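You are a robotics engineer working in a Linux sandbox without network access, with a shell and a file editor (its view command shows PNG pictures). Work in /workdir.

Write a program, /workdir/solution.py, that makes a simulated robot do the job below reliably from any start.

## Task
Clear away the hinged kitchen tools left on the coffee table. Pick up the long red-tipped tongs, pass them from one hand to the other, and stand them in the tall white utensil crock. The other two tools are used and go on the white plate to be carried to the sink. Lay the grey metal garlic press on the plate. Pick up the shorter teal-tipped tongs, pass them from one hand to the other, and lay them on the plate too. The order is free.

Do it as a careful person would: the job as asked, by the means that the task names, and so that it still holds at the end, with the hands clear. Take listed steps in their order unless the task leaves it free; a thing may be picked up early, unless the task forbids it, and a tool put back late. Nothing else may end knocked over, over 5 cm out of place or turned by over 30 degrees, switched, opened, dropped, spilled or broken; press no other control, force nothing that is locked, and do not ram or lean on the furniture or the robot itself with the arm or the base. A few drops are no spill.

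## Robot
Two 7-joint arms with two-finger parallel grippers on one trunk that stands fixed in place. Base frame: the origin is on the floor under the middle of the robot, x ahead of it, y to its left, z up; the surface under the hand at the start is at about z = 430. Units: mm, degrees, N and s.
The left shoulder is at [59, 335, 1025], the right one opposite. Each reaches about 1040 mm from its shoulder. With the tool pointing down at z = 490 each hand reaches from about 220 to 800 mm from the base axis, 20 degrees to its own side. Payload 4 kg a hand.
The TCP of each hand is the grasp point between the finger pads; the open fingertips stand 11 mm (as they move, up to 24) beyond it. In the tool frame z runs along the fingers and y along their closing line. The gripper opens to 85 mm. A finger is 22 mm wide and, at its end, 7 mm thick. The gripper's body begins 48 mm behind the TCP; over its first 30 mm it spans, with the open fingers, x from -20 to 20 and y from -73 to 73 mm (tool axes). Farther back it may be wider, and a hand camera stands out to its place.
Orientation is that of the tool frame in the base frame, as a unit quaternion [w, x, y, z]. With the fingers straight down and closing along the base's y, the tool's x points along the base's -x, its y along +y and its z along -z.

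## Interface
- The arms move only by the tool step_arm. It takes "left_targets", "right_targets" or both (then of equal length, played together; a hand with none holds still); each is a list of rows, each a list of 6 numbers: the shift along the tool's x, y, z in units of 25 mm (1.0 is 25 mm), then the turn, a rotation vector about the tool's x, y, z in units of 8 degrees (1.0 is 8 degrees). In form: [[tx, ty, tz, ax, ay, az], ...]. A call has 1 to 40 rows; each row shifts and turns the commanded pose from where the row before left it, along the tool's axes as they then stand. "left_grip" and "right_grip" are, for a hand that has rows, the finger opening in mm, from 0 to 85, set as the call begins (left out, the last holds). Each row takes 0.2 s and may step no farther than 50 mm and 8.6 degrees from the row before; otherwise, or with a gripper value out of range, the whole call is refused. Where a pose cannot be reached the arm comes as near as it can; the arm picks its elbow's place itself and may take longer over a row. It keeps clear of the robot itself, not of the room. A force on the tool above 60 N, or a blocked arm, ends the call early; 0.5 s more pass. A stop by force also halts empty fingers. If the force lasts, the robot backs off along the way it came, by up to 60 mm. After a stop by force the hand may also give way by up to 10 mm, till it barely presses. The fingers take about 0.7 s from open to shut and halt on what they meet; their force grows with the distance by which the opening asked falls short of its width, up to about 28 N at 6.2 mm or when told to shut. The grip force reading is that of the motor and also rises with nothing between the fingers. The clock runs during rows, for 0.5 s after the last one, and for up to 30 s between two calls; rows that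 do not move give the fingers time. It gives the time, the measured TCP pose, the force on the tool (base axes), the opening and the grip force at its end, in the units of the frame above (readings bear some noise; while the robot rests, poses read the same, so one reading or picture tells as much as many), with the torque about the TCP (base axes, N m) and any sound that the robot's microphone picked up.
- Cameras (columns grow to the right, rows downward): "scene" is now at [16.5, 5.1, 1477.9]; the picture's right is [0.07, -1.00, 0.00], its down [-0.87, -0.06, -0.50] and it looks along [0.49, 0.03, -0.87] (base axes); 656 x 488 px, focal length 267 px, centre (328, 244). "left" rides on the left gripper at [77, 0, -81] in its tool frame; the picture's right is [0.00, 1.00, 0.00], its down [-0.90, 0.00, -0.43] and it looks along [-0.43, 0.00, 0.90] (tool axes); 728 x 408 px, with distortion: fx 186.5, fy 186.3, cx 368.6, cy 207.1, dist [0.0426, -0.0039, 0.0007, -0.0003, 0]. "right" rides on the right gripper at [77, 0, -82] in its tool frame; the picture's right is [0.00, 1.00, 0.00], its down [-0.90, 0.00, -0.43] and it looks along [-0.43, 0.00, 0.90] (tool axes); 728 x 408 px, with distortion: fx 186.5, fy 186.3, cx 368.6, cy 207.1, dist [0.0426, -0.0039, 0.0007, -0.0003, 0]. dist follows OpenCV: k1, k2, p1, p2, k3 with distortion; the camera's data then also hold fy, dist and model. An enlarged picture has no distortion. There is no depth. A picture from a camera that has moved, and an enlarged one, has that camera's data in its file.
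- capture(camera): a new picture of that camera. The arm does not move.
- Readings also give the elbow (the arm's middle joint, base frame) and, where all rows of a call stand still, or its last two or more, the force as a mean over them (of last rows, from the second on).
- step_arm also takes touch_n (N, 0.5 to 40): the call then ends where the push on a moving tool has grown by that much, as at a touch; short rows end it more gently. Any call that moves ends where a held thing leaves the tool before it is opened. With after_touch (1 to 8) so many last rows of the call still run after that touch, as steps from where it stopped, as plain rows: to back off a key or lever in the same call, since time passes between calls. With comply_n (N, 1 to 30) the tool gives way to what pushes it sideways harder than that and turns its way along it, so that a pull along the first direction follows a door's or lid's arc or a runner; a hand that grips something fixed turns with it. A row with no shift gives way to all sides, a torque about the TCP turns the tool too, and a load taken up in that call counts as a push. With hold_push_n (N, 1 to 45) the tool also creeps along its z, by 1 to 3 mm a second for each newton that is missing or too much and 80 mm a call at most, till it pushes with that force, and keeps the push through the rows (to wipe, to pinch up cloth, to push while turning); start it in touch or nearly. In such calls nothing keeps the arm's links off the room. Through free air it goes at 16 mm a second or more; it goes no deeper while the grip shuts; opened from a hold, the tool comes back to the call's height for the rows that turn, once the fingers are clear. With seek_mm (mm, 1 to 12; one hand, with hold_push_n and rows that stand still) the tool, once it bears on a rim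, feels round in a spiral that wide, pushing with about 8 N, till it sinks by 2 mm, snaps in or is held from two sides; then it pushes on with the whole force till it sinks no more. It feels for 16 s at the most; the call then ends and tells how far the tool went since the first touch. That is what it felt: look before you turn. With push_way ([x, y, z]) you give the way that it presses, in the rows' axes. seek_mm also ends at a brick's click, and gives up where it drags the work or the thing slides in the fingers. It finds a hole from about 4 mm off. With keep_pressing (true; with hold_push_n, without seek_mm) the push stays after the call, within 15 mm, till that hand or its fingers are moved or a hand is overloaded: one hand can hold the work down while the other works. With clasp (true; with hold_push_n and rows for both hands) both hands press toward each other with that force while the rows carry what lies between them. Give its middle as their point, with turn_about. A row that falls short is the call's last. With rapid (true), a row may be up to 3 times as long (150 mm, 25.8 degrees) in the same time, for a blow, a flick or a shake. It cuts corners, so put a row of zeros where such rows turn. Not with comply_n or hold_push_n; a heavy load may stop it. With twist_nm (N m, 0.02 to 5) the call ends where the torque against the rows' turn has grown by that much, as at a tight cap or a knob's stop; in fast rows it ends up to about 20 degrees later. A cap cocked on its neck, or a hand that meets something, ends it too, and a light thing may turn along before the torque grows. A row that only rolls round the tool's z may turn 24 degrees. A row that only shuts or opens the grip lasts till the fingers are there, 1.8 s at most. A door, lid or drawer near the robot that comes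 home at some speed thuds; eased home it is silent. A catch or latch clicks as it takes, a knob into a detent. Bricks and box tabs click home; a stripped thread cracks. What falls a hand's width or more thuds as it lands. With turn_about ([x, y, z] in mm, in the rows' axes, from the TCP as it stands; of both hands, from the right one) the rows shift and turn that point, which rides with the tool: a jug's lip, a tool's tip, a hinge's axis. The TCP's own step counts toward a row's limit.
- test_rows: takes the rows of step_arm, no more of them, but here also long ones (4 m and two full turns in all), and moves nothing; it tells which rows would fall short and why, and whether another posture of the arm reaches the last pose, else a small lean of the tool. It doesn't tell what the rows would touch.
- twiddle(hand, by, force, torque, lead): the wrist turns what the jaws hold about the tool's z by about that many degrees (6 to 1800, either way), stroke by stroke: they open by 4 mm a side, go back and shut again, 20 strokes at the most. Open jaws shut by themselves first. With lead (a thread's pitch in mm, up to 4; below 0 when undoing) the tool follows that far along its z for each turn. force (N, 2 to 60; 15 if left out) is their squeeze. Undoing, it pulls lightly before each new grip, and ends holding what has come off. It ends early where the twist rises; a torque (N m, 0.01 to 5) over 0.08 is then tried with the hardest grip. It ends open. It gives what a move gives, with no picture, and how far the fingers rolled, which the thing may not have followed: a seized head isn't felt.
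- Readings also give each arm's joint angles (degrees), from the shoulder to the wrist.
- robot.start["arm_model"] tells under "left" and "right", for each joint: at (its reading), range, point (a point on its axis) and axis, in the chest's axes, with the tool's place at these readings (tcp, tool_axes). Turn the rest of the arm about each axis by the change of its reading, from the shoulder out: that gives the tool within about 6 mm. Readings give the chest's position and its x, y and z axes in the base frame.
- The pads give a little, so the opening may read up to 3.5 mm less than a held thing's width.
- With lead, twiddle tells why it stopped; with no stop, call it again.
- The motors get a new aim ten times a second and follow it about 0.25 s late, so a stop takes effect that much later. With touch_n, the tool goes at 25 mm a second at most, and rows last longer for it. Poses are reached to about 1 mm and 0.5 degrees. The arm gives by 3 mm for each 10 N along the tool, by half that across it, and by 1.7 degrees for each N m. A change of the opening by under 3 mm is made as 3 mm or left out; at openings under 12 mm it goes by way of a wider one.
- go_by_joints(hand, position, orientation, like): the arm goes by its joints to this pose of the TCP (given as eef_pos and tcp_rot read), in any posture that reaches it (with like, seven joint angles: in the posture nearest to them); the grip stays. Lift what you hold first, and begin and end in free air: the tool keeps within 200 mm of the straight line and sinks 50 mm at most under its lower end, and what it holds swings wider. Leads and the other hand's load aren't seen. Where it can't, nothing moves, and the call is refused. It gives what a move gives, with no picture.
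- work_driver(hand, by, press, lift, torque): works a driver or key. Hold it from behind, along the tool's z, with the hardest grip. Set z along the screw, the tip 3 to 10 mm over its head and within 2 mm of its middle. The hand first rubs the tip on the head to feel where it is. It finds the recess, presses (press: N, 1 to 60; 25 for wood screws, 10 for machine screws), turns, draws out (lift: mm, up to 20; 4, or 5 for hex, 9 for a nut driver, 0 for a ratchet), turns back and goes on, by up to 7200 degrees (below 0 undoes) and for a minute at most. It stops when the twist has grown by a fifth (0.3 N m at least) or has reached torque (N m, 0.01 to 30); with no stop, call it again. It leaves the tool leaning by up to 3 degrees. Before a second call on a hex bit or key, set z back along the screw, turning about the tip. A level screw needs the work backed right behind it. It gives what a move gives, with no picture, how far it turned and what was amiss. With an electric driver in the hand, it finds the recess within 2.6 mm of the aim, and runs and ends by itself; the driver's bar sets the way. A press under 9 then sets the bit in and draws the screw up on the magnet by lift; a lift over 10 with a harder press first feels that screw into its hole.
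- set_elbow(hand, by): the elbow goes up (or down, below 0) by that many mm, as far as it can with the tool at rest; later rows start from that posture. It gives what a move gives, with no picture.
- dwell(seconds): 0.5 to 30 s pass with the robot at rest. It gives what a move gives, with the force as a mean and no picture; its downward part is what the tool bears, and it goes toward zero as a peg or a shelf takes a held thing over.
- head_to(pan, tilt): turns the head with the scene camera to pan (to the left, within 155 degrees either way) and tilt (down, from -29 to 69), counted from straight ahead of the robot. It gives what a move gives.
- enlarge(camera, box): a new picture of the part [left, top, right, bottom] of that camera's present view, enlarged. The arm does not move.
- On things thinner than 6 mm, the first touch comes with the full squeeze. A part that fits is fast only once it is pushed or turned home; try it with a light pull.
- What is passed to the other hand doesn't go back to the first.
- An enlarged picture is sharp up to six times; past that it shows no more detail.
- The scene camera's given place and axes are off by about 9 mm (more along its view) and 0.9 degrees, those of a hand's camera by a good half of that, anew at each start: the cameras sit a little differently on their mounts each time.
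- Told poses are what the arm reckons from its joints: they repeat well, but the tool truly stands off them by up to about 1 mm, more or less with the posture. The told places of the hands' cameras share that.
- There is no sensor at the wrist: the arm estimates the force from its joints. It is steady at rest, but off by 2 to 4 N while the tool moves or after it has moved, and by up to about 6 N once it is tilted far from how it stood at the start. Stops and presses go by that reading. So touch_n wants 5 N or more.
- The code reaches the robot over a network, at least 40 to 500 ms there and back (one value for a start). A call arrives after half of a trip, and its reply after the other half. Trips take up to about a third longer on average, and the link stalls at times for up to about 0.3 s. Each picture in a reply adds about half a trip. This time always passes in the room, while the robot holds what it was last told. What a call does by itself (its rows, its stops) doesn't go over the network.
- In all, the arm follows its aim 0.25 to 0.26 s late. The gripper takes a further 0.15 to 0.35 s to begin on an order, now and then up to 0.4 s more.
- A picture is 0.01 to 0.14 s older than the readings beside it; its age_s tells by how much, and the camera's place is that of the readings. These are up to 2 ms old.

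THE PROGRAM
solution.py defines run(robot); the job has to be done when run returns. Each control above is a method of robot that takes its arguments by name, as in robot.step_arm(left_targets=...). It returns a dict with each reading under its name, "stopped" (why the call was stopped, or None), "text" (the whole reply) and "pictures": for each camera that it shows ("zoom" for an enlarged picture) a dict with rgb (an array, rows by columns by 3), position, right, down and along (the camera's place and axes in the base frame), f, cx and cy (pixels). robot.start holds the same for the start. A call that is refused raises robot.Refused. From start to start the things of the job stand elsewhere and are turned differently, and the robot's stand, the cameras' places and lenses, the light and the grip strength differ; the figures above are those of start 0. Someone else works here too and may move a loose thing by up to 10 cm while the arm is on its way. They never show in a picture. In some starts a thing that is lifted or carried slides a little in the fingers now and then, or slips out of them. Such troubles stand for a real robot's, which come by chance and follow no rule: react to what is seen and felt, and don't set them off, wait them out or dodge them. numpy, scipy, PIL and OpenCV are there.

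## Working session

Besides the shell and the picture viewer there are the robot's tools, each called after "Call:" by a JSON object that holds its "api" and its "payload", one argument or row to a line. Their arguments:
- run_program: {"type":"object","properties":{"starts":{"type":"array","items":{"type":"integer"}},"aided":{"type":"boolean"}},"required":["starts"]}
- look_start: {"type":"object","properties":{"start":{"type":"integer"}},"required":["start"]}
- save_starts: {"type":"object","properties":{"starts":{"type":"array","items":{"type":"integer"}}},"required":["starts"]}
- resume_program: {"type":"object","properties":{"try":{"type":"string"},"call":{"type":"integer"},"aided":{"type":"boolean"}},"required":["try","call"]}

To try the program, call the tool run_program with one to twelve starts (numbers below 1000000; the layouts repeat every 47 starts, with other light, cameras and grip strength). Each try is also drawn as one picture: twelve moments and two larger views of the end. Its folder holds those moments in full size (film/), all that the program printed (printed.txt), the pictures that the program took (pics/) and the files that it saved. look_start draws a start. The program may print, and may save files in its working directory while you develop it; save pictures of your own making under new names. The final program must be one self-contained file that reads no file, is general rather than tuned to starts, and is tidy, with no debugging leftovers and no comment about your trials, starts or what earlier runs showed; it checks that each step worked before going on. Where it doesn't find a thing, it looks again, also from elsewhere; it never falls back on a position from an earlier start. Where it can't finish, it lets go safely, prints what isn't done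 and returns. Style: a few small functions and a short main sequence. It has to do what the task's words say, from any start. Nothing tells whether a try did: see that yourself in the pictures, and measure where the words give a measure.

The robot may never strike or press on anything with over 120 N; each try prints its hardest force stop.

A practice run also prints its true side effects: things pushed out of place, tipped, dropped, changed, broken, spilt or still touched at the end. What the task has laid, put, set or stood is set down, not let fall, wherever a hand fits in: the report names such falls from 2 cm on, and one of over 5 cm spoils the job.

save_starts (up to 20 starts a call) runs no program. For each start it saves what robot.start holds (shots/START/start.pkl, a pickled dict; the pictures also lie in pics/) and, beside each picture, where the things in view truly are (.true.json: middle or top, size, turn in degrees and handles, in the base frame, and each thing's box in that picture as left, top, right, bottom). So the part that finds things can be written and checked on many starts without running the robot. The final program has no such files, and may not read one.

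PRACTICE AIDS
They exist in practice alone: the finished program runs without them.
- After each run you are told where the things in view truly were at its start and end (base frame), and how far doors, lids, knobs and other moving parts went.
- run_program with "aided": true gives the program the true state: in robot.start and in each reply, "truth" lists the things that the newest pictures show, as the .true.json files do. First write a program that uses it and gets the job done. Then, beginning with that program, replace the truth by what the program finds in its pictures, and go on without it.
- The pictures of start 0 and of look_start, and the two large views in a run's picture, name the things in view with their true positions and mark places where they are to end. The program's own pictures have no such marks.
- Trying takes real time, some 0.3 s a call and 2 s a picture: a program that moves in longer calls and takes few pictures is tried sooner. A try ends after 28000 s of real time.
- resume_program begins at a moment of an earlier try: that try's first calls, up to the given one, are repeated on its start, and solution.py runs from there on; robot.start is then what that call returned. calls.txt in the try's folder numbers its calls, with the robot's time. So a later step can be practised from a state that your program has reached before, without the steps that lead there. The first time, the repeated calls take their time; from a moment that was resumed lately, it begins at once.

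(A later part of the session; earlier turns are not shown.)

```bash
cd /workdir && ls . src dev runs && cat src/a_head.py && cat src/b_aided.py
```

```text
.:
dev
pics
runs
shots
solution.py
src
start0

dev:
aided.sh
base.py
common.py
kin0.py
lay.py
m.png
m1.png
mont.py
o.py
plancheck.py
sum.sh
tile.py
wrap.py

runs:
002_start1
005_start2
006_start2
007_start2
008_start2
009_start2
010_start0
010_start14
010_start15
010_start21
010_start32
010_start35
010_start6
010_start7

src:
a_head.py
b_aided.py
c_motion.py
d_job.py
"""Clear the hinged kitchen tools off the coffee table.

The garlic press is laid on the plate. Each pair of tongs is picked up by one hand and passed to
the other, which lays the teal pair on the plate and stands the red pair in the crock.

Lengths are in mm, angles in degrees and poses are 4 x 4 matrices in the base frame. A tool's own
frame has its origin under the hinge, x along the tool and z up.
"""
from collections import namedtuple
from itertools import product

import cv2
import numpy as np
from scipy.spatial.transform import Rotation

TABLE = 430.0
SIDE = {"left": 1, "right": -1}
OTHER = {"left": "right", "right": "left"}
RED, TEAL, PRESS, PLATE, CROCK = "red tongs", "teal tongs", "garlic press", "plate", "crock"
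LENGTH = {RED: 259, TEAL: 201, PRESS: 172}
HEIGHT = {RED: 18, TEAL: 18, PRESS: 31, PLATE: 24, CROCK: 170}
RADIUS = {PLATE: 125, CROCK: 66}
SPREAD = np.tan(np.radians(7))  # of each arm of the open tongs
FINGERTIP = 24.5  # beyond the TCP
REACH = 722  # from shoulder to wrist, with the elbow still a little bent
DOWN = np.diag([1.0, -1.0, -1.0, 1.0])


class Setback(Exception):
    """A step did not work; the table has to be looked at again."""


# ---------------------------------------------------------------- geometry

def frame(x=0, y=0, z=0, yaw=0, roll=0, pitch=0):
    pose = np.eye(4)
    pose[:3, :3] = Rotation.from_euler("ZXY", [yaw, roll, pitch], degrees=True).as_matrix()
    pose[:3, 3] = x, y, z
    return pose


def numbers(pose):
    """The arguments of frame() that give this pose."""
    return np.r_[pose[:3, 3], Rotation.from_matrix(pose[:3, :3]).as_euler("ZXY", degrees=True)]


def raised(pose, by):
    return frame(z=by) @ pose


def placed(pose, points):
    """Points of a frame in base coordinates; further columns are kept."""
    points = np.array(points, float)
    points[:, :3] = points[:, :3] @ pose[:3, :3].T + pose[:3, 3]
    return points


def wrap(angle):
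    return (angle + 180) % 360 - 180


def shoulder(hand):
    return np.array([60.0, 332.0 * SIDE[hand], 1025.0])


def bearing(hand, pose):
    """The direction from a shoulder to a pose, seen from above."""
    x, y, _ = pose[:3, 3] - shoulder(hand)
    return np.degrees(np.arctan2(y, x))


def strain(hand, pose):
    """How awkward a hand pose is for the arm; infinite where it is out of reach."""
    stretch = np.linalg.norm(pose[:3, 3] - 309.5 * pose[:3, 2] - shoulder(hand))
    if not 300 < stretch < REACH:
        return np.inf
    twist = abs(wrap(numbers(pose @ DOWN)[3] - bearing(hand, pose) + 15 * SIDE[hand]))
    return max(0, stretch - 690) / 3 + max(0, twist - 120) / 4


def hand_balls(opening):
    """Spheres (x, y, z, radius) that cover the hand, in its tool frame."""
    y = opening / 2
    finger = [(-6, y + 4, 19, 5), (6, y + 4, 19, 5), (0, y + 7, 2, 10), (0, y + 16, -25, 17),
              (0, 55, -65, 22), (55, 25, -155, 28)]
    body = [(0, 0, -70, 30), (0, 0, -120, 42), (0, 0, -180, 42), (0, 0, -240, 45),
            (0, 0, -310, 52), (-42, 0, -105, 27), (82, 0, -100, 22)]
    return np.array(finger + [(x, -y, z, r) for x, y, z, r in finger] + body, float)


def half_width(tool, along):
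    return 8.0 + 0 * along if tool == PRESS else 7.5 + SPREAD * along


def tool_balls(tool, held=False):
    """Spheres that cover a tool in its own frame; held tongs are squeezed shut."""
    along = np.linspace(0, LENGTH[tool], 24)
    if tool == PRESS:
        return np.array([(x, 0, 16, 16 if 15 < x < 35 else 9) for x in along])
    if held:
        return np.array([(x, 0, 9, 10) for x in along])
    return np.array([(x, side * (half_width(tool, x) - 4), 9, 4) for x in along for side in (1, -1)])


def posts(world, without=()):
    """What stands on the table, as upright cylinders (x, y, top, radius)."""
    rows = [world["clutter"]]
    for name in HEIGHT:
        if name in world and name not in without:
            shape = placed(world[name], tool_balls(name) if name in LENGTH else [(0, 0, 0, RADIUS[name])])
            shape[:, 2] = world[name][2, 3] + HEIGHT[name]
            rows.append(shape)
    return np.vstack(rows)


def gaps(balls, cylinders):
    """Sideways and upward distances from each sphere's centre to each cylinder."""
    aside = np.linalg.norm(balls[:, None, :2] - cylinders[:, :2], axis=2) - cylinders[:, 3]
    return aside, balls[:, 2:3] - cylinders[:, 2]


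def clearance(balls, cylinders):
    aside, above = gaps(balls, cylinders)
    distance = np.hypot(np.maximum(aside, 0), np.maximum(above, 0))
    return np.min(distance - balls[:, 3:], initial=100)


def lift_to_clear(balls, cylinders, margin=30):
    """How far the spheres must rise to pass over the table and the cylinders near them."""
    aside, above = gaps(balls, cylinders)
    near = aside - balls[:, 3:] < margin + 5
    lowest = min(np.min((above - balls[:, 3:])[near], initial=margin),
                 np.min(balls[:, 2] - balls[:, 3]) - TABLE)
    return max(0, margin - lowest)


TRUE={'kitchen tongs':RED,'pastry tongs':TEAL,'garlic press':PRESS,'serving plate':PLATE,'utensil crock':CROCK}
def true_world(truth):
    w={}; cl=[]
    for t in truth:
        n=TRUE.get(t['name']); c=t['centre']
        if n in (PLATE,CROCK): w[n]=frame(c[0],c[1],TABLE)
        elif n:
            o={RED:(-125.5,-13.9),TEAL:(-95.5,-12),PRESS:(-86,0)}[n]
            w[n]=frame(c[0],c[1],TABLE+(c[2]-439>60)*200,t['yaw']+90)@frame(*o)
        elif t['name'] in('jar candle','succulent'): cl.append((c[0],c[1],t['foot_top_z'][1],t['size'][0]/2))
        elif t['name'].startswith('book'):
            for a,b in product((-55,0,55),(-85,-28,28,85)): cl.append((*(frame(c[0],c[1],0,t['yaw'])@frame(a,b))[:2,3],454,36))
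    if cl: w['clutter']=np.array(cl)
    return w
def survey(arms):
    if not hasattr(arms,'headed'): arms.now=arms.robot.head_to(pan=5,tilt=57); arms.headed=1
    r=arms.robot.capture(camera='scene')
    arms.robot.enlarge(camera='scene',box=box_around(r['pictures']['scene'],np.array([(x,y,z) for x in(370,1030) for y in(-440,640) for z in(430,520)])))
    w=true_world(r['truth']); arms.world.update(w)
    left=[t for t in(PRESS,TEAL) if not on_plate(w,t)]
    if RED not in w or w[RED][2,3]>500: arms.world.pop(RED,None)
    else: left.append(RED)
    return left
def project(p,P):
    d=P-p['position']; x=d@p['right']; y=d@p['down']; z=np.maximum(d@p['along'],1)
    return np.stack([p['f']*x/z+p['cx'],p['f']*y/z+p['cy']],-1)
def box_around(p,P):
    uv=project(p,P); H,W=p['rgb'].shape[:2]
    return [int(v) for v in(*np.maximum(uv.min(0),0),*np.minimum(uv.max(0),(W,H)))]
def look_close(arms,hand,tool):
    r=arms.robot.capture(camera=hand); w=true_world(r['truth'])
    if tool in w: arms.world[tool]=w[tool]
def moved(arms,hand,name):
    r=arms.robot.capture(camera=hand); r=arms.robot.capture(camera='scene'); w=true_world(r['truth'])
    if name not in w: return False
    d=np.abs(w[name]-arms.world[name]).max(); arms.world[name]=w[name]; return d>6
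def look_at_load(arms,hand):
    arms.robot.capture(camera=OTHER[hand])
    return arms.pose(hand)@arms.load[hand][1]
```

```bash
cd /workdir && cat src/c_motion.py && cat src/d_job.py
```

```text
# ---------------------------------------------------------------- moving the arms

class Arms:
    """The robot with its newest readings, what it has seen and what each hand holds."""

    def __init__(self, robot):
        self.robot = robot
        self.now = robot.start
        self.world = {"clutter": np.zeros((0, 4))}
        self.load = {"left": None, "right": None}  # (tool, its pose in the hand)
        self.passed_to = {}

    def pose(self, hand):
        w, x, y, z = self.now[hand + "_tcp_rot"]
        pose = frame(*self.now[hand + "_eef_pos"])
        pose[:3, :3] = Rotation.from_quat([x, y, z, w]).as_matrix()
        return pose

    def gap(self, hand):
        return self.now[hand + "_finger_gap"]

    def rows(self, hand, path, shift, turn):
        """Rows that lead through the poses of path, in steps no longer than shift and turn."""
        rows, last = [], self.pose(hand)
        for pose in path:
            step = np.linalg.inv(last) @ pose
            spin = Rotation.from_matrix(step[:3, :3]).as_rotvec(degrees=True)
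            count = int(max(np.linalg.norm(step[:3, 3]) / shift, np.linalg.norm(spin) / turn)) + 1
            for i in range(count):
                turned = Rotation.from_rotvec(spin * i / count, degrees=True)
                rows.append([*turned.inv().apply(step[:3, 3]) / count / 25, *spin / count / 8])
            last = pose
        return np.array(rows).tolist()

    def feasible(self, hand, path):
        rows = self.rows(hand, path[::-1][::len(path) // 32 + 1][::-1], 500, 90)
        return "fall short" not in self.robot.test_rows(**{hand + "_targets": rows})["text"]

    def step(self, hand, rows, **options):
        self.now = self.robot.step_arm(**{hand + "_targets": rows}, **options)
        self.check_loads()

    def check_loads(self):
        for hand, load in self.load.items():
            if load and self.gap(hand) < 6:
                self.load[hand] = None
                raise Setback(f"the {load[0]} slipped out of the {hand} hand")

    def follow(self, hand, path, shift=40, **options):
        """Go through the poses of path. With touch_n, tell whether something was touched."""
        rows = self.rows(hand, path, shift, 8.4)
        for first in range(0, len(rows), 40):
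            self.step(hand, rows[first:first + 40], **options)
            if self.now["stopped"]:
                if "touch_n" in options:
                    return True
                raise Setback(f"the {hand} arm was stopped: {self.now['stopped']}")
        if np.linalg.norm(self.pose(hand)[:3, 3] - path[-1][:3, 3]) > 8:
            raise Setback(f"the {hand} arm fell short")
        return False

    def grip(self, hand, opening):
        self.step(hand, [[0] * 6], **{hand + "_grip": float(opening)})

    def balls(self, hand):
        """Spheres that cover a hand and its load, in its tool frame."""
        balls = hand_balls(self.gap(hand))
        if self.load[hand]:
            tool, in_hand = self.load[hand]
            balls = np.vstack([balls, placed(in_hand, tool_balls(tool, held=True))])
        return balls

    def route(self, hand, goal, turns):
        """A way to goal that stays just above everything; turns are extra full turns of the hand."""
        start, end = numbers(self.pose(hand) @ DOWN), numbers(goal @ DOWN)
        end[3] = start[3] + wrap(end[3] - start[3]) + 360 * turns
        count = int(max(np.linalg.norm((end - start)[:3]) / 30, np.linalg.norm((end - start)[3:]) / 7.5)) + 2
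        line = [frame(*row) @ DOWN for row in np.linspace(start, end, count)]
        balls, cylinders = self.balls(hand), posts(self.world)
        lifts = np.array([lift_to_clear(placed(pose, balls), cylinders) for pose in line])
        apart = abs(np.arange(count)[:, None] - np.arange(count))
        lifts = np.max(lifts - 25 * np.maximum(apart - 1, 0), axis=1)
        return [raised(pose, lift) for pose, lift in zip(line, lifts)] + [goal]

    def travel(self, hand, goal, then=(), **options):
        """Go to goal, in a posture from which the poses in then can be reached."""
        for turns in (0, 1, -1):
            path = self.route(hand, goal, turns)
            if len(path) < 60 and self.feasible(hand, path + list(then)):
                self.follow(hand, path, **options)
                return
        self.swing(hand, goal)
        self.follow(hand, [goal], **options)

    def swing(self, hand, goal):
        """Go over goal by the joints, high above everything, ending in an easy posture."""
        def aloft(pose):
            balls = placed(pose, self.balls(hand))
            return raised(pose, max(0, TABLE + HEIGHT[CROCK] + 80 - np.min(balls[:, 2] - balls[:, 3])))

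        self.follow(hand, [aloft(self.pose(hand))])
        x, y, z, w = Rotation.from_matrix(goal[:3, :3]).as_quat().tolist()
        self.now = self.robot.go_by_joints(hand=hand, position=aloft(goal)[:3, 3].tolist(),
                                           orientation=[w, x, y, z], like=[-10, 60, -20, 90, 20, 30, 0])
        self.check_loads()

    def park(self, hand):
        """Take a hand to its side, out of the other arm's way and the head camera's view."""
        goal = frame(450, 460 * SIDE[hand], 720) @ DOWN
        if np.abs(self.pose(hand) - goal).max() > 5:
            self.travel(hand, goal)
        joints = self.now[hand + "_joint angles"]
        if not -60 < joints[2] < 15 or abs(joints[4]) > 90:
            self.swing(hand, goal)


# ---------------------------------------------------------------- choosing grips and places

Grip = namedtuple("Grip", "cost hand on_tool roll opening")  # on_tool: the hand in the tool's frame

TAKER_LEAN = 35
TAKER_AT = {RED: 32, TEAL: 30}
GIVER_AT = {RED: (128, 150, 172), TEAL: (125, 140)}


def grip_pose(along, lean, backward=False, aside=0, sink=-2.5):
    """The hand in a tool's frame, its wrist leaning toward the tool's far end.

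    The camera is on the side of the far end, or of the hinge if backward. The fingertips' lowest
    corner is sink below the tool's underside.
    """
    tips = frame(along, aside, 11 * abs(np.sin(np.radians(lean))) - sink, pitch=lean)
    return tips @ frame(z=FINGERTIP, yaw=180 * backward) @ DOWN


def rolled(lying, grip):
    """The hand at a lying tool, rolled about the tool's length so that it reaches farther."""
    pivot = frame(y=grip.on_tool[1, 3], z=2.5)
    rise = (grip.opening / 2 + 7) * abs(np.sin(np.radians(grip.roll))) - 3 * bool(grip.roll)
    return raised(lying, rise) @ pivot @ frame(roll=grip.roll) @ np.linalg.inv(pivot) @ grip.on_tool


def grips(world, tool, hands, alongs, leans, rolls=(0, 6, -6, 12, -12), sides=(False, True), arms=(0,)):
    """The grips that are in reach and clear of other things, best first.

    arms: 0 takes the whole tool between the fingers, 1 or -1 only one arm of the tongs.
    """
    found, others = [], posts(world, without=(tool, PLATE) if on_plate(world, tool) else (tool,))
    for hand, along, lean, roll, backward, arm in product(hands, alongs, leans, rolls, sides, arms):
        width = 6 if arm else 2 * half_width(tool, along + 11)
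        on_tool = grip_pose(along, lean, backward, arm * (half_width(tool, along) - 4))
        for play in (24, 16):
            grip = Grip(0, hand, on_tool, roll, min(width + play, 85))
            pose = rolled(world[tool], grip)
            cost = strain(hand, pose)
            if cost == np.inf:
                break
            room = clearance(placed(pose, hand_balls(grip.opening)), others)
            cost += abs(lean) / 5 + abs(roll) + abs(along - 0.47 * LENGTH[tool]) / 6 + (24 - play) / 2
            if room > 1:
                found.append(grip._replace(cost=cost + 3 * max(0, 14 - room)))
    return sorted(found, key=lambda grip: grip.cost)


def on_plate(world, tool):
    if tool not in world or PLATE not in world:
        return False
    ends = placed(world[tool], tool_balls(tool))[:, :2] - world[PLATE][:2, 3]
    return np.linalg.norm(ends, axis=1).max() < RADIUS[PLATE] + 8


def plate_spots(world, tool):
    """Poses for a tool on the plate, to one side so that both tools fit, with their costs."""
    spots, ahead = [], bearing("right", world[PLATE])
    for turn, aside in product(range(-180, 180, 10), (-40, -32, -24, 24, 32, 40)):
        pose = world[PLATE] @ frame(z=14, yaw=ahead + turn) @ frame(-LENGTH[tool] / 2, aside)
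        spots.append((abs(wrap(2 * turn)) / 10 + abs(abs(aside) - (32 if tool == PRESS else 24)) / 2, pose))
    return spots


def table_spots(world, tool):
    """Poses for a tool in the middle of the table, where both hands reach it, with their costs."""
    return [(abs(x - 590) / 10 + abs(y - 40) / 15,
             frame(x, y, TABLE, yaw) @ frame(-LENGTH[tool] / 2))
            for x, y, yaw in product((560, 600, 640), (-40, 20, 80, 140), range(0, 360, 30))]


def best_spot(world, tool, hand, on_tool, spots, onto=None):
    """The best of the spots at which the hand can set the tool down, or None."""
    best, others = (np.inf, None), posts(world, without=(tool, onto))
    balls = np.vstack([tool_balls(tool), placed(on_tool, hand_balls(release_opening(tool, on_tool)))])
    for cost, pose in spots:
        cost += strain(hand, pose @ on_tool)
        if cost < best[0]:
            room = clearance(placed(pose, balls), others)
            cost += 2 * max(0, (12 if onto else 30) - room)
            if room > 0 and cost < best[0]:
                best = cost, pose
    return best[1]


def release_opening(tool, on_tool):
    along = placed(on_tool, [(0, 0, FINGERTIP)])[0, 0]
    return 20 if abs(on_tool[1, 3]) > 10 else min(85, 2 * half_width(tool, along + 15) + 12)


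def crock_stance(world, hand, on_tool):
    """The red tongs' pose in the crock: tips on the bottom, leaning toward the hand's shoulder."""
    best, others = (np.inf, None), posts(world, without=(RED,))
    for lean, turn, sense in product((14, 18, 22), range(-45, 46, 15), (0, 180)):
        foot = world[CROCK] @ frame(z=8, yaw=bearing(hand, world[CROCK]) + turn) @ frame(1.3 * lean)
        pose = foot @ frame(pitch=90 - lean) @ frame(roll=sense) @ frame(-LENGTH[RED], z=-9)
        at = pose @ on_tool
        if at[2, 0] > 0 and clearance(placed(at, hand_balls(50)), others) > 5:
            cost = lean + abs(turn) / 5 + strain(hand, at) + strain(hand, pose @ frame(-200) @ on_tool)
            best = min(best, (cost, pose), key=lambda option: option[0])
    return best[1]


def taker_grip(tool):
    return grip_pose(TAKER_AT[tool], -TAKER_LEAN, backward=tool == RED, sink=12 if tool == RED else 4)


# ---------------------------------------------------------------- the steps

def pick(arms, tool, choose):
    """Take a tool off the table with the grip that choose() gives; return the hand."""
    for _ in range(4):
        grip, expected = choose(), arms.world[tool]
        if grip is None:
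            raise Setback(f"no way to grip the {tool}")
        hand, goal = grip.hand, rolled(expected, grip)
        arms.park(OTHER[hand])
        arms.travel(hand, raised(goal, 130), then=[goal], **{hand + "_grip": 85})
        look_close(arms, hand, tool)
        if np.abs(placed(expected, tool_balls(tool)) - placed(arms.world[tool], tool_balls(tool))).max() < 35:
            break
    grip = choose(hand)
    if grip is None:
        raise Setback(f"no way to grip the {tool}")
    lying = arms.world[tool]
    goal = rolled(lying, grip)
    arms.travel(hand, raised(goal, 45), then=[goal], **{hand + "_grip": float(grip.opening)})
    if arms.follow(hand, [goal], shift=5, touch_n=8) and arms.pose(hand)[2, 3] > goal[2, 3] + 6:
        raise Setback(f"a finger came down on something at the {tool}")
    arms.grip(hand, 0)
    if not 2 < arms.gap(hand) < 34:
        raise Setback(f"the grip on the {tool} failed")
    arms.load[hand] = tool, np.linalg.inv(grip.on_tool)
    del arms.world[tool]
    arms.follow(hand, [raised(lying @ grip.on_tool, 45)], shift=15)
    return hand


def lay(arms, hand, spots, onto=None):
    """Set the held tool down at the best of the spots that spots() gives."""
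    tool, in_hand = arms.load[hand]
    on_tool = np.linalg.inv(in_hand)
    for _ in range(3):
        spot = best_spot(arms.world, tool, hand, on_tool, spots(arms.world, tool), onto)
        if spot is None:
            raise Setback(f"no room to lay the {tool}")
        arms.travel(hand, raised(spot @ on_tool, 50), then=[spot @ on_tool])
        if not onto or not moved(arms, hand, onto):
            break
    arms.follow(hand, [raised(spot @ on_tool, 22)])
    if not arms.follow(hand, [raised(spot @ on_tool, -25)], shift=2.5, touch_n=6):
        raise Setback(f"the {tool} met nothing to lie on")
    arms.world[tool] = arms.pose(hand) @ in_hand
    arms.load[hand] = None
    arms.grip(hand, release_opening(tool, on_tool))
    arms.follow(hand, [raised(arms.pose(hand), 70)], shift=20)


def pass_over(arms, giver):
    """Pass the held tongs to the other hand, which takes them near the hinge."""
    (tool, in_hand), taker = arms.load[giver], OTHER[giver]
    meeting = frame(590, -30 * SIDE[giver], TABLE + 70, 90 * SIDE[giver])
    arms.travel(giver, meeting @ np.linalg.inv(in_hand))
    goal = meeting @ taker_grip(tool)
    arms.travel(taker, goal @ frame(z=-90), then=[goal], **{taker + "_grip": 60})
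    held = look_at_load(arms, giver)
    goal = held @ taker_grip(tool)
    arms.follow(taker, [goal @ frame(z=-45)])
    if arms.follow(taker, [goal], shift=5, touch_n=8):
        raise Setback(f"the {taker} hand bumped into the {tool}")
    arms.grip(taker, 0)
    if not 8 < arms.gap(taker) < 30:
        raise Setback(f"the {taker} hand missed the {tool}")
    arms.load[taker], arms.load[giver] = (tool, np.linalg.inv(taker_grip(tool))), None
    arms.grip(giver, 70)
    arms.follow(giver, [arms.pose(giver) @ frame(z=-80)], shift=25)
    arms.passed_to[tool] = taker
    arms.park(giver)
    return taker


def stand(arms, hand):
    """Stand the held red tongs in the crock."""
    on_tool = np.linalg.inv(arms.load[hand][1])
    for _ in range(3):
        stance = crock_stance(arms.world, hand, on_tool)
        if stance is None:
            raise Setback("the crock is out of reach")
        above = raised(stance @ frame(-160), 50) @ on_tool
        arms.travel(hand, above, then=[stance @ on_tool])
        if not moved(arms, hand, CROCK):
            break
    arms.follow(hand, [stance @ frame(-160) @ on_tool, stance @ frame(-25) @ on_tool], shift=25)
    if not arms.follow(hand, [stance @ frame(25) @ on_tool], shift=2.5, touch_n=6):
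        raise Setback("the red tongs did not reach the crock's bottom")
    arms.load[hand] = None
    arms.grip(hand, 55)
    arms.follow(hand, [raised(arms.pose(hand) @ frame(z=-70), 30)], shift=20)


def bring_nearer(arms, tool):
    """Move a tool that no hand can take well to the middle of the table."""
    def choose(*hands):
        alongs = np.arange(55, 150, 20) if tool == PRESS else np.arange(35, LENGTH[tool] - 10, 25)
        leans, rolls = (0, 15, -15, 30, -30), (0, 8, -8, 16, -16, 24, -24)
        options = grips(arms.world, tool, hands or SIDE, alongs[:2] if tool != PRESS else alongs, leans, rolls)
        if tool != PRESS:
            options += grips(arms.world, tool, hands or SIDE, alongs[alongs > 140], leans, rolls, arms=(1, -1))
        options.sort(key=lambda grip: grip.cost)
        spots = table_spots(arms.world, tool)
        return next((grip for grip in options[:30]
                     if best_spot(arms.world, tool, grip.hand, grip.on_tool, spots) is not None), None)

    lay(arms, pick(arms, tool, choose), table_spots)


def clear_press(arms):
    def choose(*hands):
        options = grips(arms.world, PRESS, hands or SIDE, (62, 80, 98, 116), (0, 15, -15, 30, -30))
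        spots = plate_spots(arms.world, PRESS)
        return next((grip for grip in options
                     if best_spot(arms.world, PRESS, grip.hand, grip.on_tool, spots, PLATE) is not None), None)

    if choose() is None:
        bring_nearer(arms, PRESS)
    lay(arms, pick(arms, PRESS, choose), plate_spots, PLATE)


def clear_tongs(arms, tool):
    def to_give(*_):
        return next(iter(grips(arms.world, tool, ["left"], GIVER_AT[tool], (0, 12, 24), sides=(False,))), None)

    def to_keep(*_):
        options = grips(arms.world, tool, [arms.passed_to[tool]], [TAKER_AT[tool]], (-20, -TAKER_LEAN),
                        sides=(tool == RED,))
        return next(iter(options), None)

    if tool in arms.passed_to and to_keep():
        hand = pick(arms, tool, to_keep)
    else:
        if to_give() is None:
            bring_nearer(arms, tool)
        hand = pass_over(arms, pick(arms, tool, to_give))
    if tool == RED:
        stand(arms, hand)
    else:
        lay(arms, hand, plate_spots, PLATE)


def let_go(arms):
    """Put down whatever is still held, and take both hands away."""
    for hand in sorted(SIDE, key=lambda hand: arms.load[hand] is not None):
        if arms.load[hand]:
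            lay(arms, hand, table_spots)
        else:
            arms.grip(hand, min(85, arms.gap(hand) + 25))
        arms.follow(hand, [raised(arms.pose(hand), 60)], shift=20)
        arms.park(hand)


def run(robot):
    arms = Arms(robot)
    for hand in SIDE:
        arms.park(hand)
    for _ in range(8):
        left = survey(arms)
        if not left:
            break
        try:
            if left[0] == PRESS:
                clear_press(arms)
            else:
                clear_tongs(arms, left[0])
            for hand in SIDE:
                arms.park(hand)
        except Setback as setback:
            print(setback)
            let_go(arms)
    print(f"not done: {left}")
```

```bash
cd /workdir && cat dev/wrap.py dev/aided.sh dev/sum.sh dev/common.py dev/tile.py dev/plancheck.py
```

```text
# ======== development wrapper
import sys, time, pickle, traceback
class Spy:
    def __init__(s,robot):
        s._r=robot; s.start=robot.start; s.Refused=robot.Refused; s.n=0; s.log=open('log.txt','w'); s.last=robot.start; s.pics=[]; s.seen={}
    def __getattr__(s,name):
        def call(**k):
            t0=time.time(); who='<'.join(f.name for f in traceback.extract_stack()[-2:-7:-1] if f.name not in('step','run','job','<module>','call'))
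            try: r=getattr(s._r,name)(**k)
            except s.Refused as e:
                s.log.write(f'REFUSED {name} {who} {e}\n'); s.log.flush(); raise
            s.n+=1
            h=k.get('hand') or ('left' if 'left_targets' in k else 'right')
            line=f'{s.n:3d} {name[:7]:7s} {who[:44]:44s}'
            if name=='test_rows':
                line+=' '+h[0]+' '+(r['text'][:200] if 'fall short' in r['text'] else 'ok')
            elif 'clock' in r:
                s.last=r
                w,x,y,z=r[h+'_tcp_rot']; T=frame(*r[h+'_eef_pos']); T[:3,:3]=Rotation.from_quat([x,y,z,w]).as_matrix()
                f=lambda v:','.join('%.0f'%a for a in v)
                line+=f" t{r['clock']:.0f} {h[0]} n{len(k.get(h+'_targets',[]))} [{f(numbers(T@DOWN))}] F[{f(r[h+'_ft_force'])}] g{r[h+'_finger_gap']:.1f}/{r[h+'_gripper_force']:.0f} q[{f(r[h+'_joint angles'])}]"
                if r['stopped']: line+=' STOP '+str(r['stopped'])[:90]
                extra=[l for l in r['text'].split('\n') if not l.startswith(('clock','left_','right_','chest','head','left joints','right joints'))]
                if extra: line+=' | '+' | '.join(extra)[:260]
                for t in r.get('truth') or []:
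                    if 'pivot' in t:
                        for g in('left','right'):
                            if r[g+'_gripper_force']>10 and np.linalg.norm(np.array(t['centre'])-r[g+'_eef_pos'])<140 and t['centre'][2]>460:
                                w,x,y,z=r[g+'_tcp_rot']; R=Rotation.from_quat([x,y,z,w]).as_matrix()
                                p=R.T@(np.array(t['pivot'])-r[g+'_eef_pos']); d=R.T@(np.array(t['centre'])-t['pivot'])
                                line+=f" IN[{t['name'][:3]} {g[0]} {f(p)} a{np.degrees(np.arctan2(d[2],d[0])):.0f} o{t['now']:.0f}]"
            else:
                line+=' '+str(k)
                for c,p in (r.get('pictures') or {}).items():
                    p=dict(p); p['jpg']=cv2.imencode('.png',p.pop('rgb'))[1]
                    s.pics.append(dict(n=s.n,who=who,cam=k.get('camera'),kind=c,pic=p,truth=r.get('truth'),state={a:b for a,b in s.last.items() if a.startswith(('left_','right_','clock'))}))
            if r.get('truth'):
                for t in r['truth']:
                    if 'yaw' in t:
                        c=np.array(t['centre']); o=s.seen.get(t['name'])
                        if o is not None and np.abs(c-o).max()>3 and min(np.linalg.norm(c-s.last[g+'_eef_pos']) for g in('left','right') if s.last[g+'_gripper_force']>1.5 or True)>0 and not any(s.last[g+'_gripper_force']>1.5 and np.linalg.norm(c-s.last[g+'_eef_pos'])<140 for g in('left','right')):
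                            line+=f" MOVED[{t['name']} {o.astype(int).tolist()}->{c.astype(int).tolist()} y{t['yaw']:.0f} t{t['tilt']}]"
                        s.seen[t['name']]=c
            s.log.write(line+f' r{time.time()-t0:.0f}\n'); s.log.flush()
            return r
        return call
job=run
def run(robot):
    spy=Spy(robot); out=sys.stdout
    class Tee:
        def write(s,t):
            spy.log.write(t if t=='\n' else '>>> '+t); spy.log.flush()
            if not t.startswith('#') and t!='\n': out.write(t+'\n')
        def flush(s): pass
    sys.stdout=Tee()
    try: job(spy)
    except Exception:
        spy.log.write(traceback.format_exc()); spy.log.flush(); raise
    finally:
        sys.stdout=out; pickle.dump(spy.pics,open('pics.pkl','wb'))
cd /workdir; cat src/a_head.py src/b_aided.py src/c_motion.py src/d_job.py dev/wrap.py > solution.py
# events of the last N runs
for d in $(ls -d /workdir/runs/* | tail -$1); do echo "== $(basename $d)"; python3 - $d <<'P'
import sys,re
last={}
for l in open(sys.argv[1]+'/log.txt'):
    l=l.rstrip(); ev=[]
    if l.startswith('>>> #'): continue
    if l.startswith(('>>>','REFUSED','Traceback','  File')) or 'Error' in l: print('  ',l[:200]); continue
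    if 'go_by_j' in l: ev.append('SWING')
    m=re.search(r'STOP (.*?) \|',l)
    if m and not('as was asked' in l and re.search(r'follow<(lay|stand|lower)',l)): ev.append(m.group(1)[:90])
    if 'out of reach' in l: ev.append(l[l.index('out of reach')+42:][:110])
    if 'heard' in l and not 'grip<' in l: ev.append(re.search(r'heard: [a-z, ]*',l).group(0))
    if not re.search(r'grip<(lay|stand)',l): ev+=re.findall(r'MOVED\[.*?t\d+\]',l)
    for n,h,p,a,o in re.findall(r'IN\[(\w+) (\w) (\S+) a(\S+) o(\S+)\]',l):
        v=[int(x) for x in p.split(',')]+[int(a)]
        if n=='gar' and 'tongs' in l: continue
        k=n+h
        if k in last and (max(abs(x-y) for x,y in zip(v[:3],last[k]))>3 or abs((v[3]-last[k][3]+180)%360-180)>2): ev.append(f'SLIDE {k} {last[k]}->{v}')
        last[k]=v
    if ev: print('  ',' '.join(l.split()[:4])[:50],*ev)
P
done
import json,glob,pickle,numpy as np,cv2
from PIL import Image
def truth(s):
    th={}
    for f in glob.glob(f'/workdir/shots/{s}/pics/*.true.json'):
        for t in json.load(open(f))['things']: th[t['name']]=t
    return th
def start(s): return pickle.load(open(f'/workdir/shots/{s}/start.pkl','rb'))
def project(p,P):
    d=P-p['position']; x=d@p['right']; y=d@p['down']; z=d@p['along']
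    z=np.maximum(z,1e-3); x=x/z; y=y/z
    if 'dist' in p:
        k1,k2,p1,p2,k3=p['dist']; r=np.minimum(x*x+y*y,8); g=1+k1*r+k2*r*r+k3*r**3
        x,y=x*g+2*p1*x*y+p2*(r+2*x*x), y*g+p1*(r+2*y*y)+2*p2*x*y
    return np.stack([p['f']*x+p['cx'],p.get('fy',p['f'])*y+p['cy']],-1)
def ortho(p,z=439,res=2.0,x0=330,x1=1080,y0=-520,y1=680):
    X,Y=np.meshgrid(np.arange(x1,x0,-res),np.arange(y1,y0,-res),indexing='ij')
    uv=project(p,np.stack([X,Y,np.full_like(X,z)],-1)).astype(np.float32)
    return cv2.remap(p['rgb'],uv[...,0],uv[...,1],cv2.INTER_CUBIC)
def loadpic(f):
    p=json.load(open(f+'.json'))
    p={k:(np.array(v) if isinstance(v,list) else v) for k,v in p.items()}
    p['rgb']=np.array(Image.open(f+'.png').convert('RGB')); return p
def plane(p,o,a,b,ra,rb,res,grid=20):
    A,Bb=np.meshgrid(np.arange(*ra,res),np.arange(*rb,res))
    uv=project(p,np.array(o)+A[...,None]*np.array(a)+Bb[...,None]*np.array(b)).astype(np.float32)
    im=cv2.remap(p['rgb'],uv[...,0],uv[...,1],cv2.INTER_CUBIC)
    if grid:
        for v in range(-400,400,grid):
            if ra[0]<v<ra[1]:
                x=int((v-ra[0])/res); im[::4,x]=(0,0,255); cv2.putText(im,str(v),(x-10,10),0,.35,(0,255,255),1)
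            if rb[0]<v<rb[1]:
                y=int((v-rb[0])/res); im[y,::4]=(0,0,255); cv2.putText(im,str(v),(0,y),0,.35,(0,255,255),1)
    return im
def uvec(a): a=np.radians(a); return np.array([np.cos(a),np.sin(a),0])
import sys,numpy as np
from PIL import Image
n=int(sys.argv[1]); ims=[np.array(Image.open(f).convert('RGB')) for f in sys.argv[2:]]
H=max(i.shape[0] for i in ims); W=max(i.shape[1] for i in ims)
ims=[np.pad(i,((0,H-i.shape[0]),(0,W-i.shape[1]),(0,0))) for i in ims]
while len(ims)%n: ims.append(ims[0]*0)
Image.fromarray(np.vstack([np.hstack(ims[i:i+n]) for i in range(0,len(ims),n)])).save('/workdir/dev/m.png')
import sys,time; sys.path.insert(0,'/workdir/dev'); sys.path.insert(0,'/workdir')
import common
exec(''.join(open('/workdir/src/'+f).read() for f in('a_head.py','b_aided.py','c_motion.py','d_job.py')))
def d(g):
    if g is None: return 'NONE'
    n=numbers(g.on_tool@DOWN); return f'{g.hand[0]} c{g.cost:.0f} s{n[0]:.0f} y{n[3]:.0f} p{n[5]:.0f} r{g.roll} o{g.opening:.0f}'
for s in range(47):
    t0=time.time()
    w={'clutter':np.zeros((0,4))}; w.update(true_world(common.truth(s).values()))
    op=grips(w,PRESS,SIDE,(62,80,98,116),(0,15,-15,30,-30)); sp=plate_spots(w,PRESS)
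    g=next((g for g in op if best_spot(w,PRESS,g.hand,g.on_tool,sp,PLATE) is not None),None)
    if g: w[PRESS]=best_spot(w,PRESS,g.hand,g.on_tool,sp,PLATE)
    else: del w[PRESS]
    t=next(iter(grips(w,TEAL,['left'],GIVER_AT[TEAL],(0,12,24),sides=(False,))),None)
    ts=best_spot(w,TEAL,'right',taker_grip(TEAL),plate_spots(w,TEAL),PLATE); del w[TEAL]
    r=next(iter(grips(w,RED,['left'],GIVER_AT[RED],(0,12,24),sides=(False,))),None)
    cs=crock_stance(w,'right',taker_grip(RED))
    print(s,d(g),'|',d(t),ts is not None,'|',d(r),'|',None if cs is None else (numbers(cs@taker_grip(RED)@DOWN).round().astype(int).tolist(),round(strain('right',cs@taker_grip(RED)))),round(time.time()-t0,1))
```

```bash
cd /workdir && cat > dev/show.py <<'E'
import sys,pickle,cv2,numpy as np
sys.path.insert(0,'/workdir/dev')
from PIL import Image
def load(run): 
    P=pickle.load(open(f'/workdir/runs/{run}/pics.pkl','rb'))
    for p in P: p['pic']['rgb']=cv2.imdecode(p['pic'].pop('jpg'),1)
    return P
if __name__=='__main__':
    P=load(sys.argv[1])
    for i,p in enumerate(P): print(i,p['n'],p['who'],p['cam'],p['kind'],p['pic']['rgb'].shape,round(p['pic']['f']))
E
python3 dev/show.py 010_start6; python3 - <<'E'
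import sys; sys.path.insert(0,'/workdir/dev')
from show import *
ims=[]
for r in ['010_start0','010_start6','010_start7','010_start14','010_start15','010_start21']:
    P=load(r); z=[p for p in P if p['kind']=='zoom'][0]
    ims.append(z['pic']['rgb']); print(z['pic']['rgb'].shape, z['pic']['f'])
H=max(i.shape[0] for i in ims); W=max(i.shape[1] for i in ims)
ims=[np.pad(i,((0,H-i.shape[0]),(0,W-i.shape[1]),(0,0))) for i in ims]
Image.fromarray(np.vstack([np.hstack(ims[i:i+2]) for i in range(0,6,2)])).save('/workdir/dev/m.png')
print([ (t['name'],{k:v for k,v in t.items() if k!='name'}) for t in z['truth']][:4])
E
```

```text
0 7 survey<_run_code scene scene (488, 656, 3) 270
1 8 survey<_run_code scene zoom (488, 656, 3) 612
2 11 look_close<pick<clear_press right right (408, 728, 3) 186
3 19 moved<lay<clear_press right right (408, 728, 3) 186
4 20 moved<lay<clear_press scene scene (488, 656, 3) 270
5 27 survey<_run_code scene scene (488, 656, 3) 270
6 28 survey<_run_code scene zoom (488, 656, 3) 612
7 31 look_close<pick<clear_tongs left left (408, 728, 3) 186
8 42 look_at_load<pass_over<clear_tongs right right (408, 728, 3) 186
9 52 moved<lay<clear_tongs right right (408, 728, 3) 186
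10 53 moved<lay<clear_tongs scene scene (488, 656, 3) 270
11 62 survey<_run_code scene scene (488, 656, 3) 270
12 63 survey<_run_code scene zoom (488, 656, 3) 612
13 66 look_close<pick<clear_tongs left left (408, 728, 3) 186
14 76 look_at_load<pass_over<clear_tongs right right (408, 728, 3) 186
15 86 moved<stand<clear_tongs right right (408, 728, 3) 186
16 87 moved<stand<clear_tongs scene scene (488, 656, 3) 270
17 96 survey<_run_code scene scene (488, 656, 3) 270
18 97 survey<_run_code scene zoom (488, 656, 3) 612
(488, 656, 3) 610.5
(488, 656, 3) 612.3
(488, 656, 3) 612.9
(488, 656, 3) 612.2
(488, 656, 3) 611.9
(488, 656, 3) 612.1
[('kitchen tongs', {'centre': [774.0, 154.0, 439.0], 'size': [45.0, 265.0, 18.0], 'yaw': -87.0, 'tilt': 1, 'foot_top_z': [429.0, 449.0]}), ('utensil crock', {'centre': [798.0, 4.0, 515.0], 'size': [132.0, 132.0, 170.0], 'yaw': 46.0, 'tilt': 0, 'foot_top_z': [430.0, 600.0]}), ('garlic press', {'centre': [606.0, -25.0, 442.0], 'size': [36.0, 172.0, 25.0], 'yaw': -67.0, 'tilt': 0, 'foot_top_z': [430.0, 455.0]}), ('serving plate', {'centre': [820.0, -257.0, 442.0], 'size': [250.0, 250.0, 24.0], 'yaw': -94.0, 'tilt': 0, 'foot_top_z': [430.0, 454.0]})]
```

View /workdir/dev/m.png

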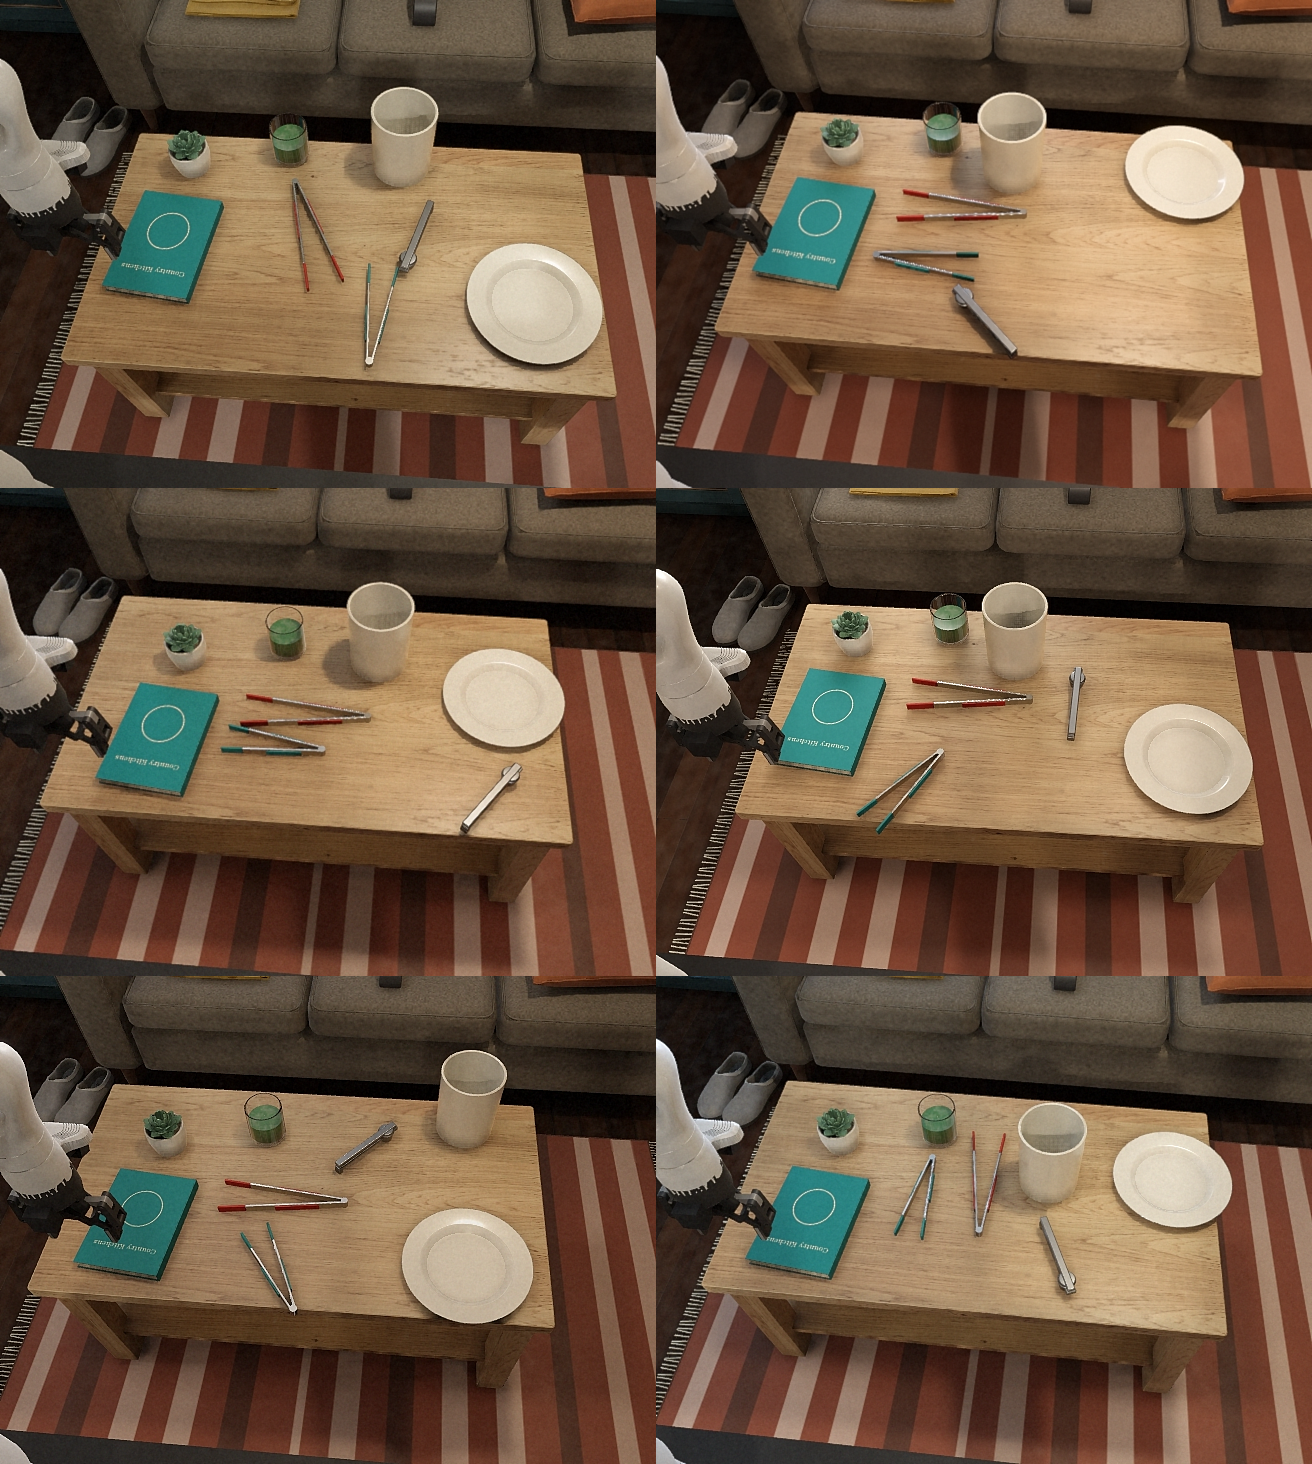

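```bash
cd /workdir && python3 - <<'E'
import sys; sys.path.insert(0,'/workdir/dev')
from show import *
P=load('010_start6')
ims=[P[i]['pic']['rgb'] for i in (2,3,7,8,9,13,14,15)]
Image.fromarray(np.vstack([np.hstack(ims[i:i+2]) for i in range(0,8,2)])).save('/workdir/dev/m.png')
E
```

```text
(no output)
```

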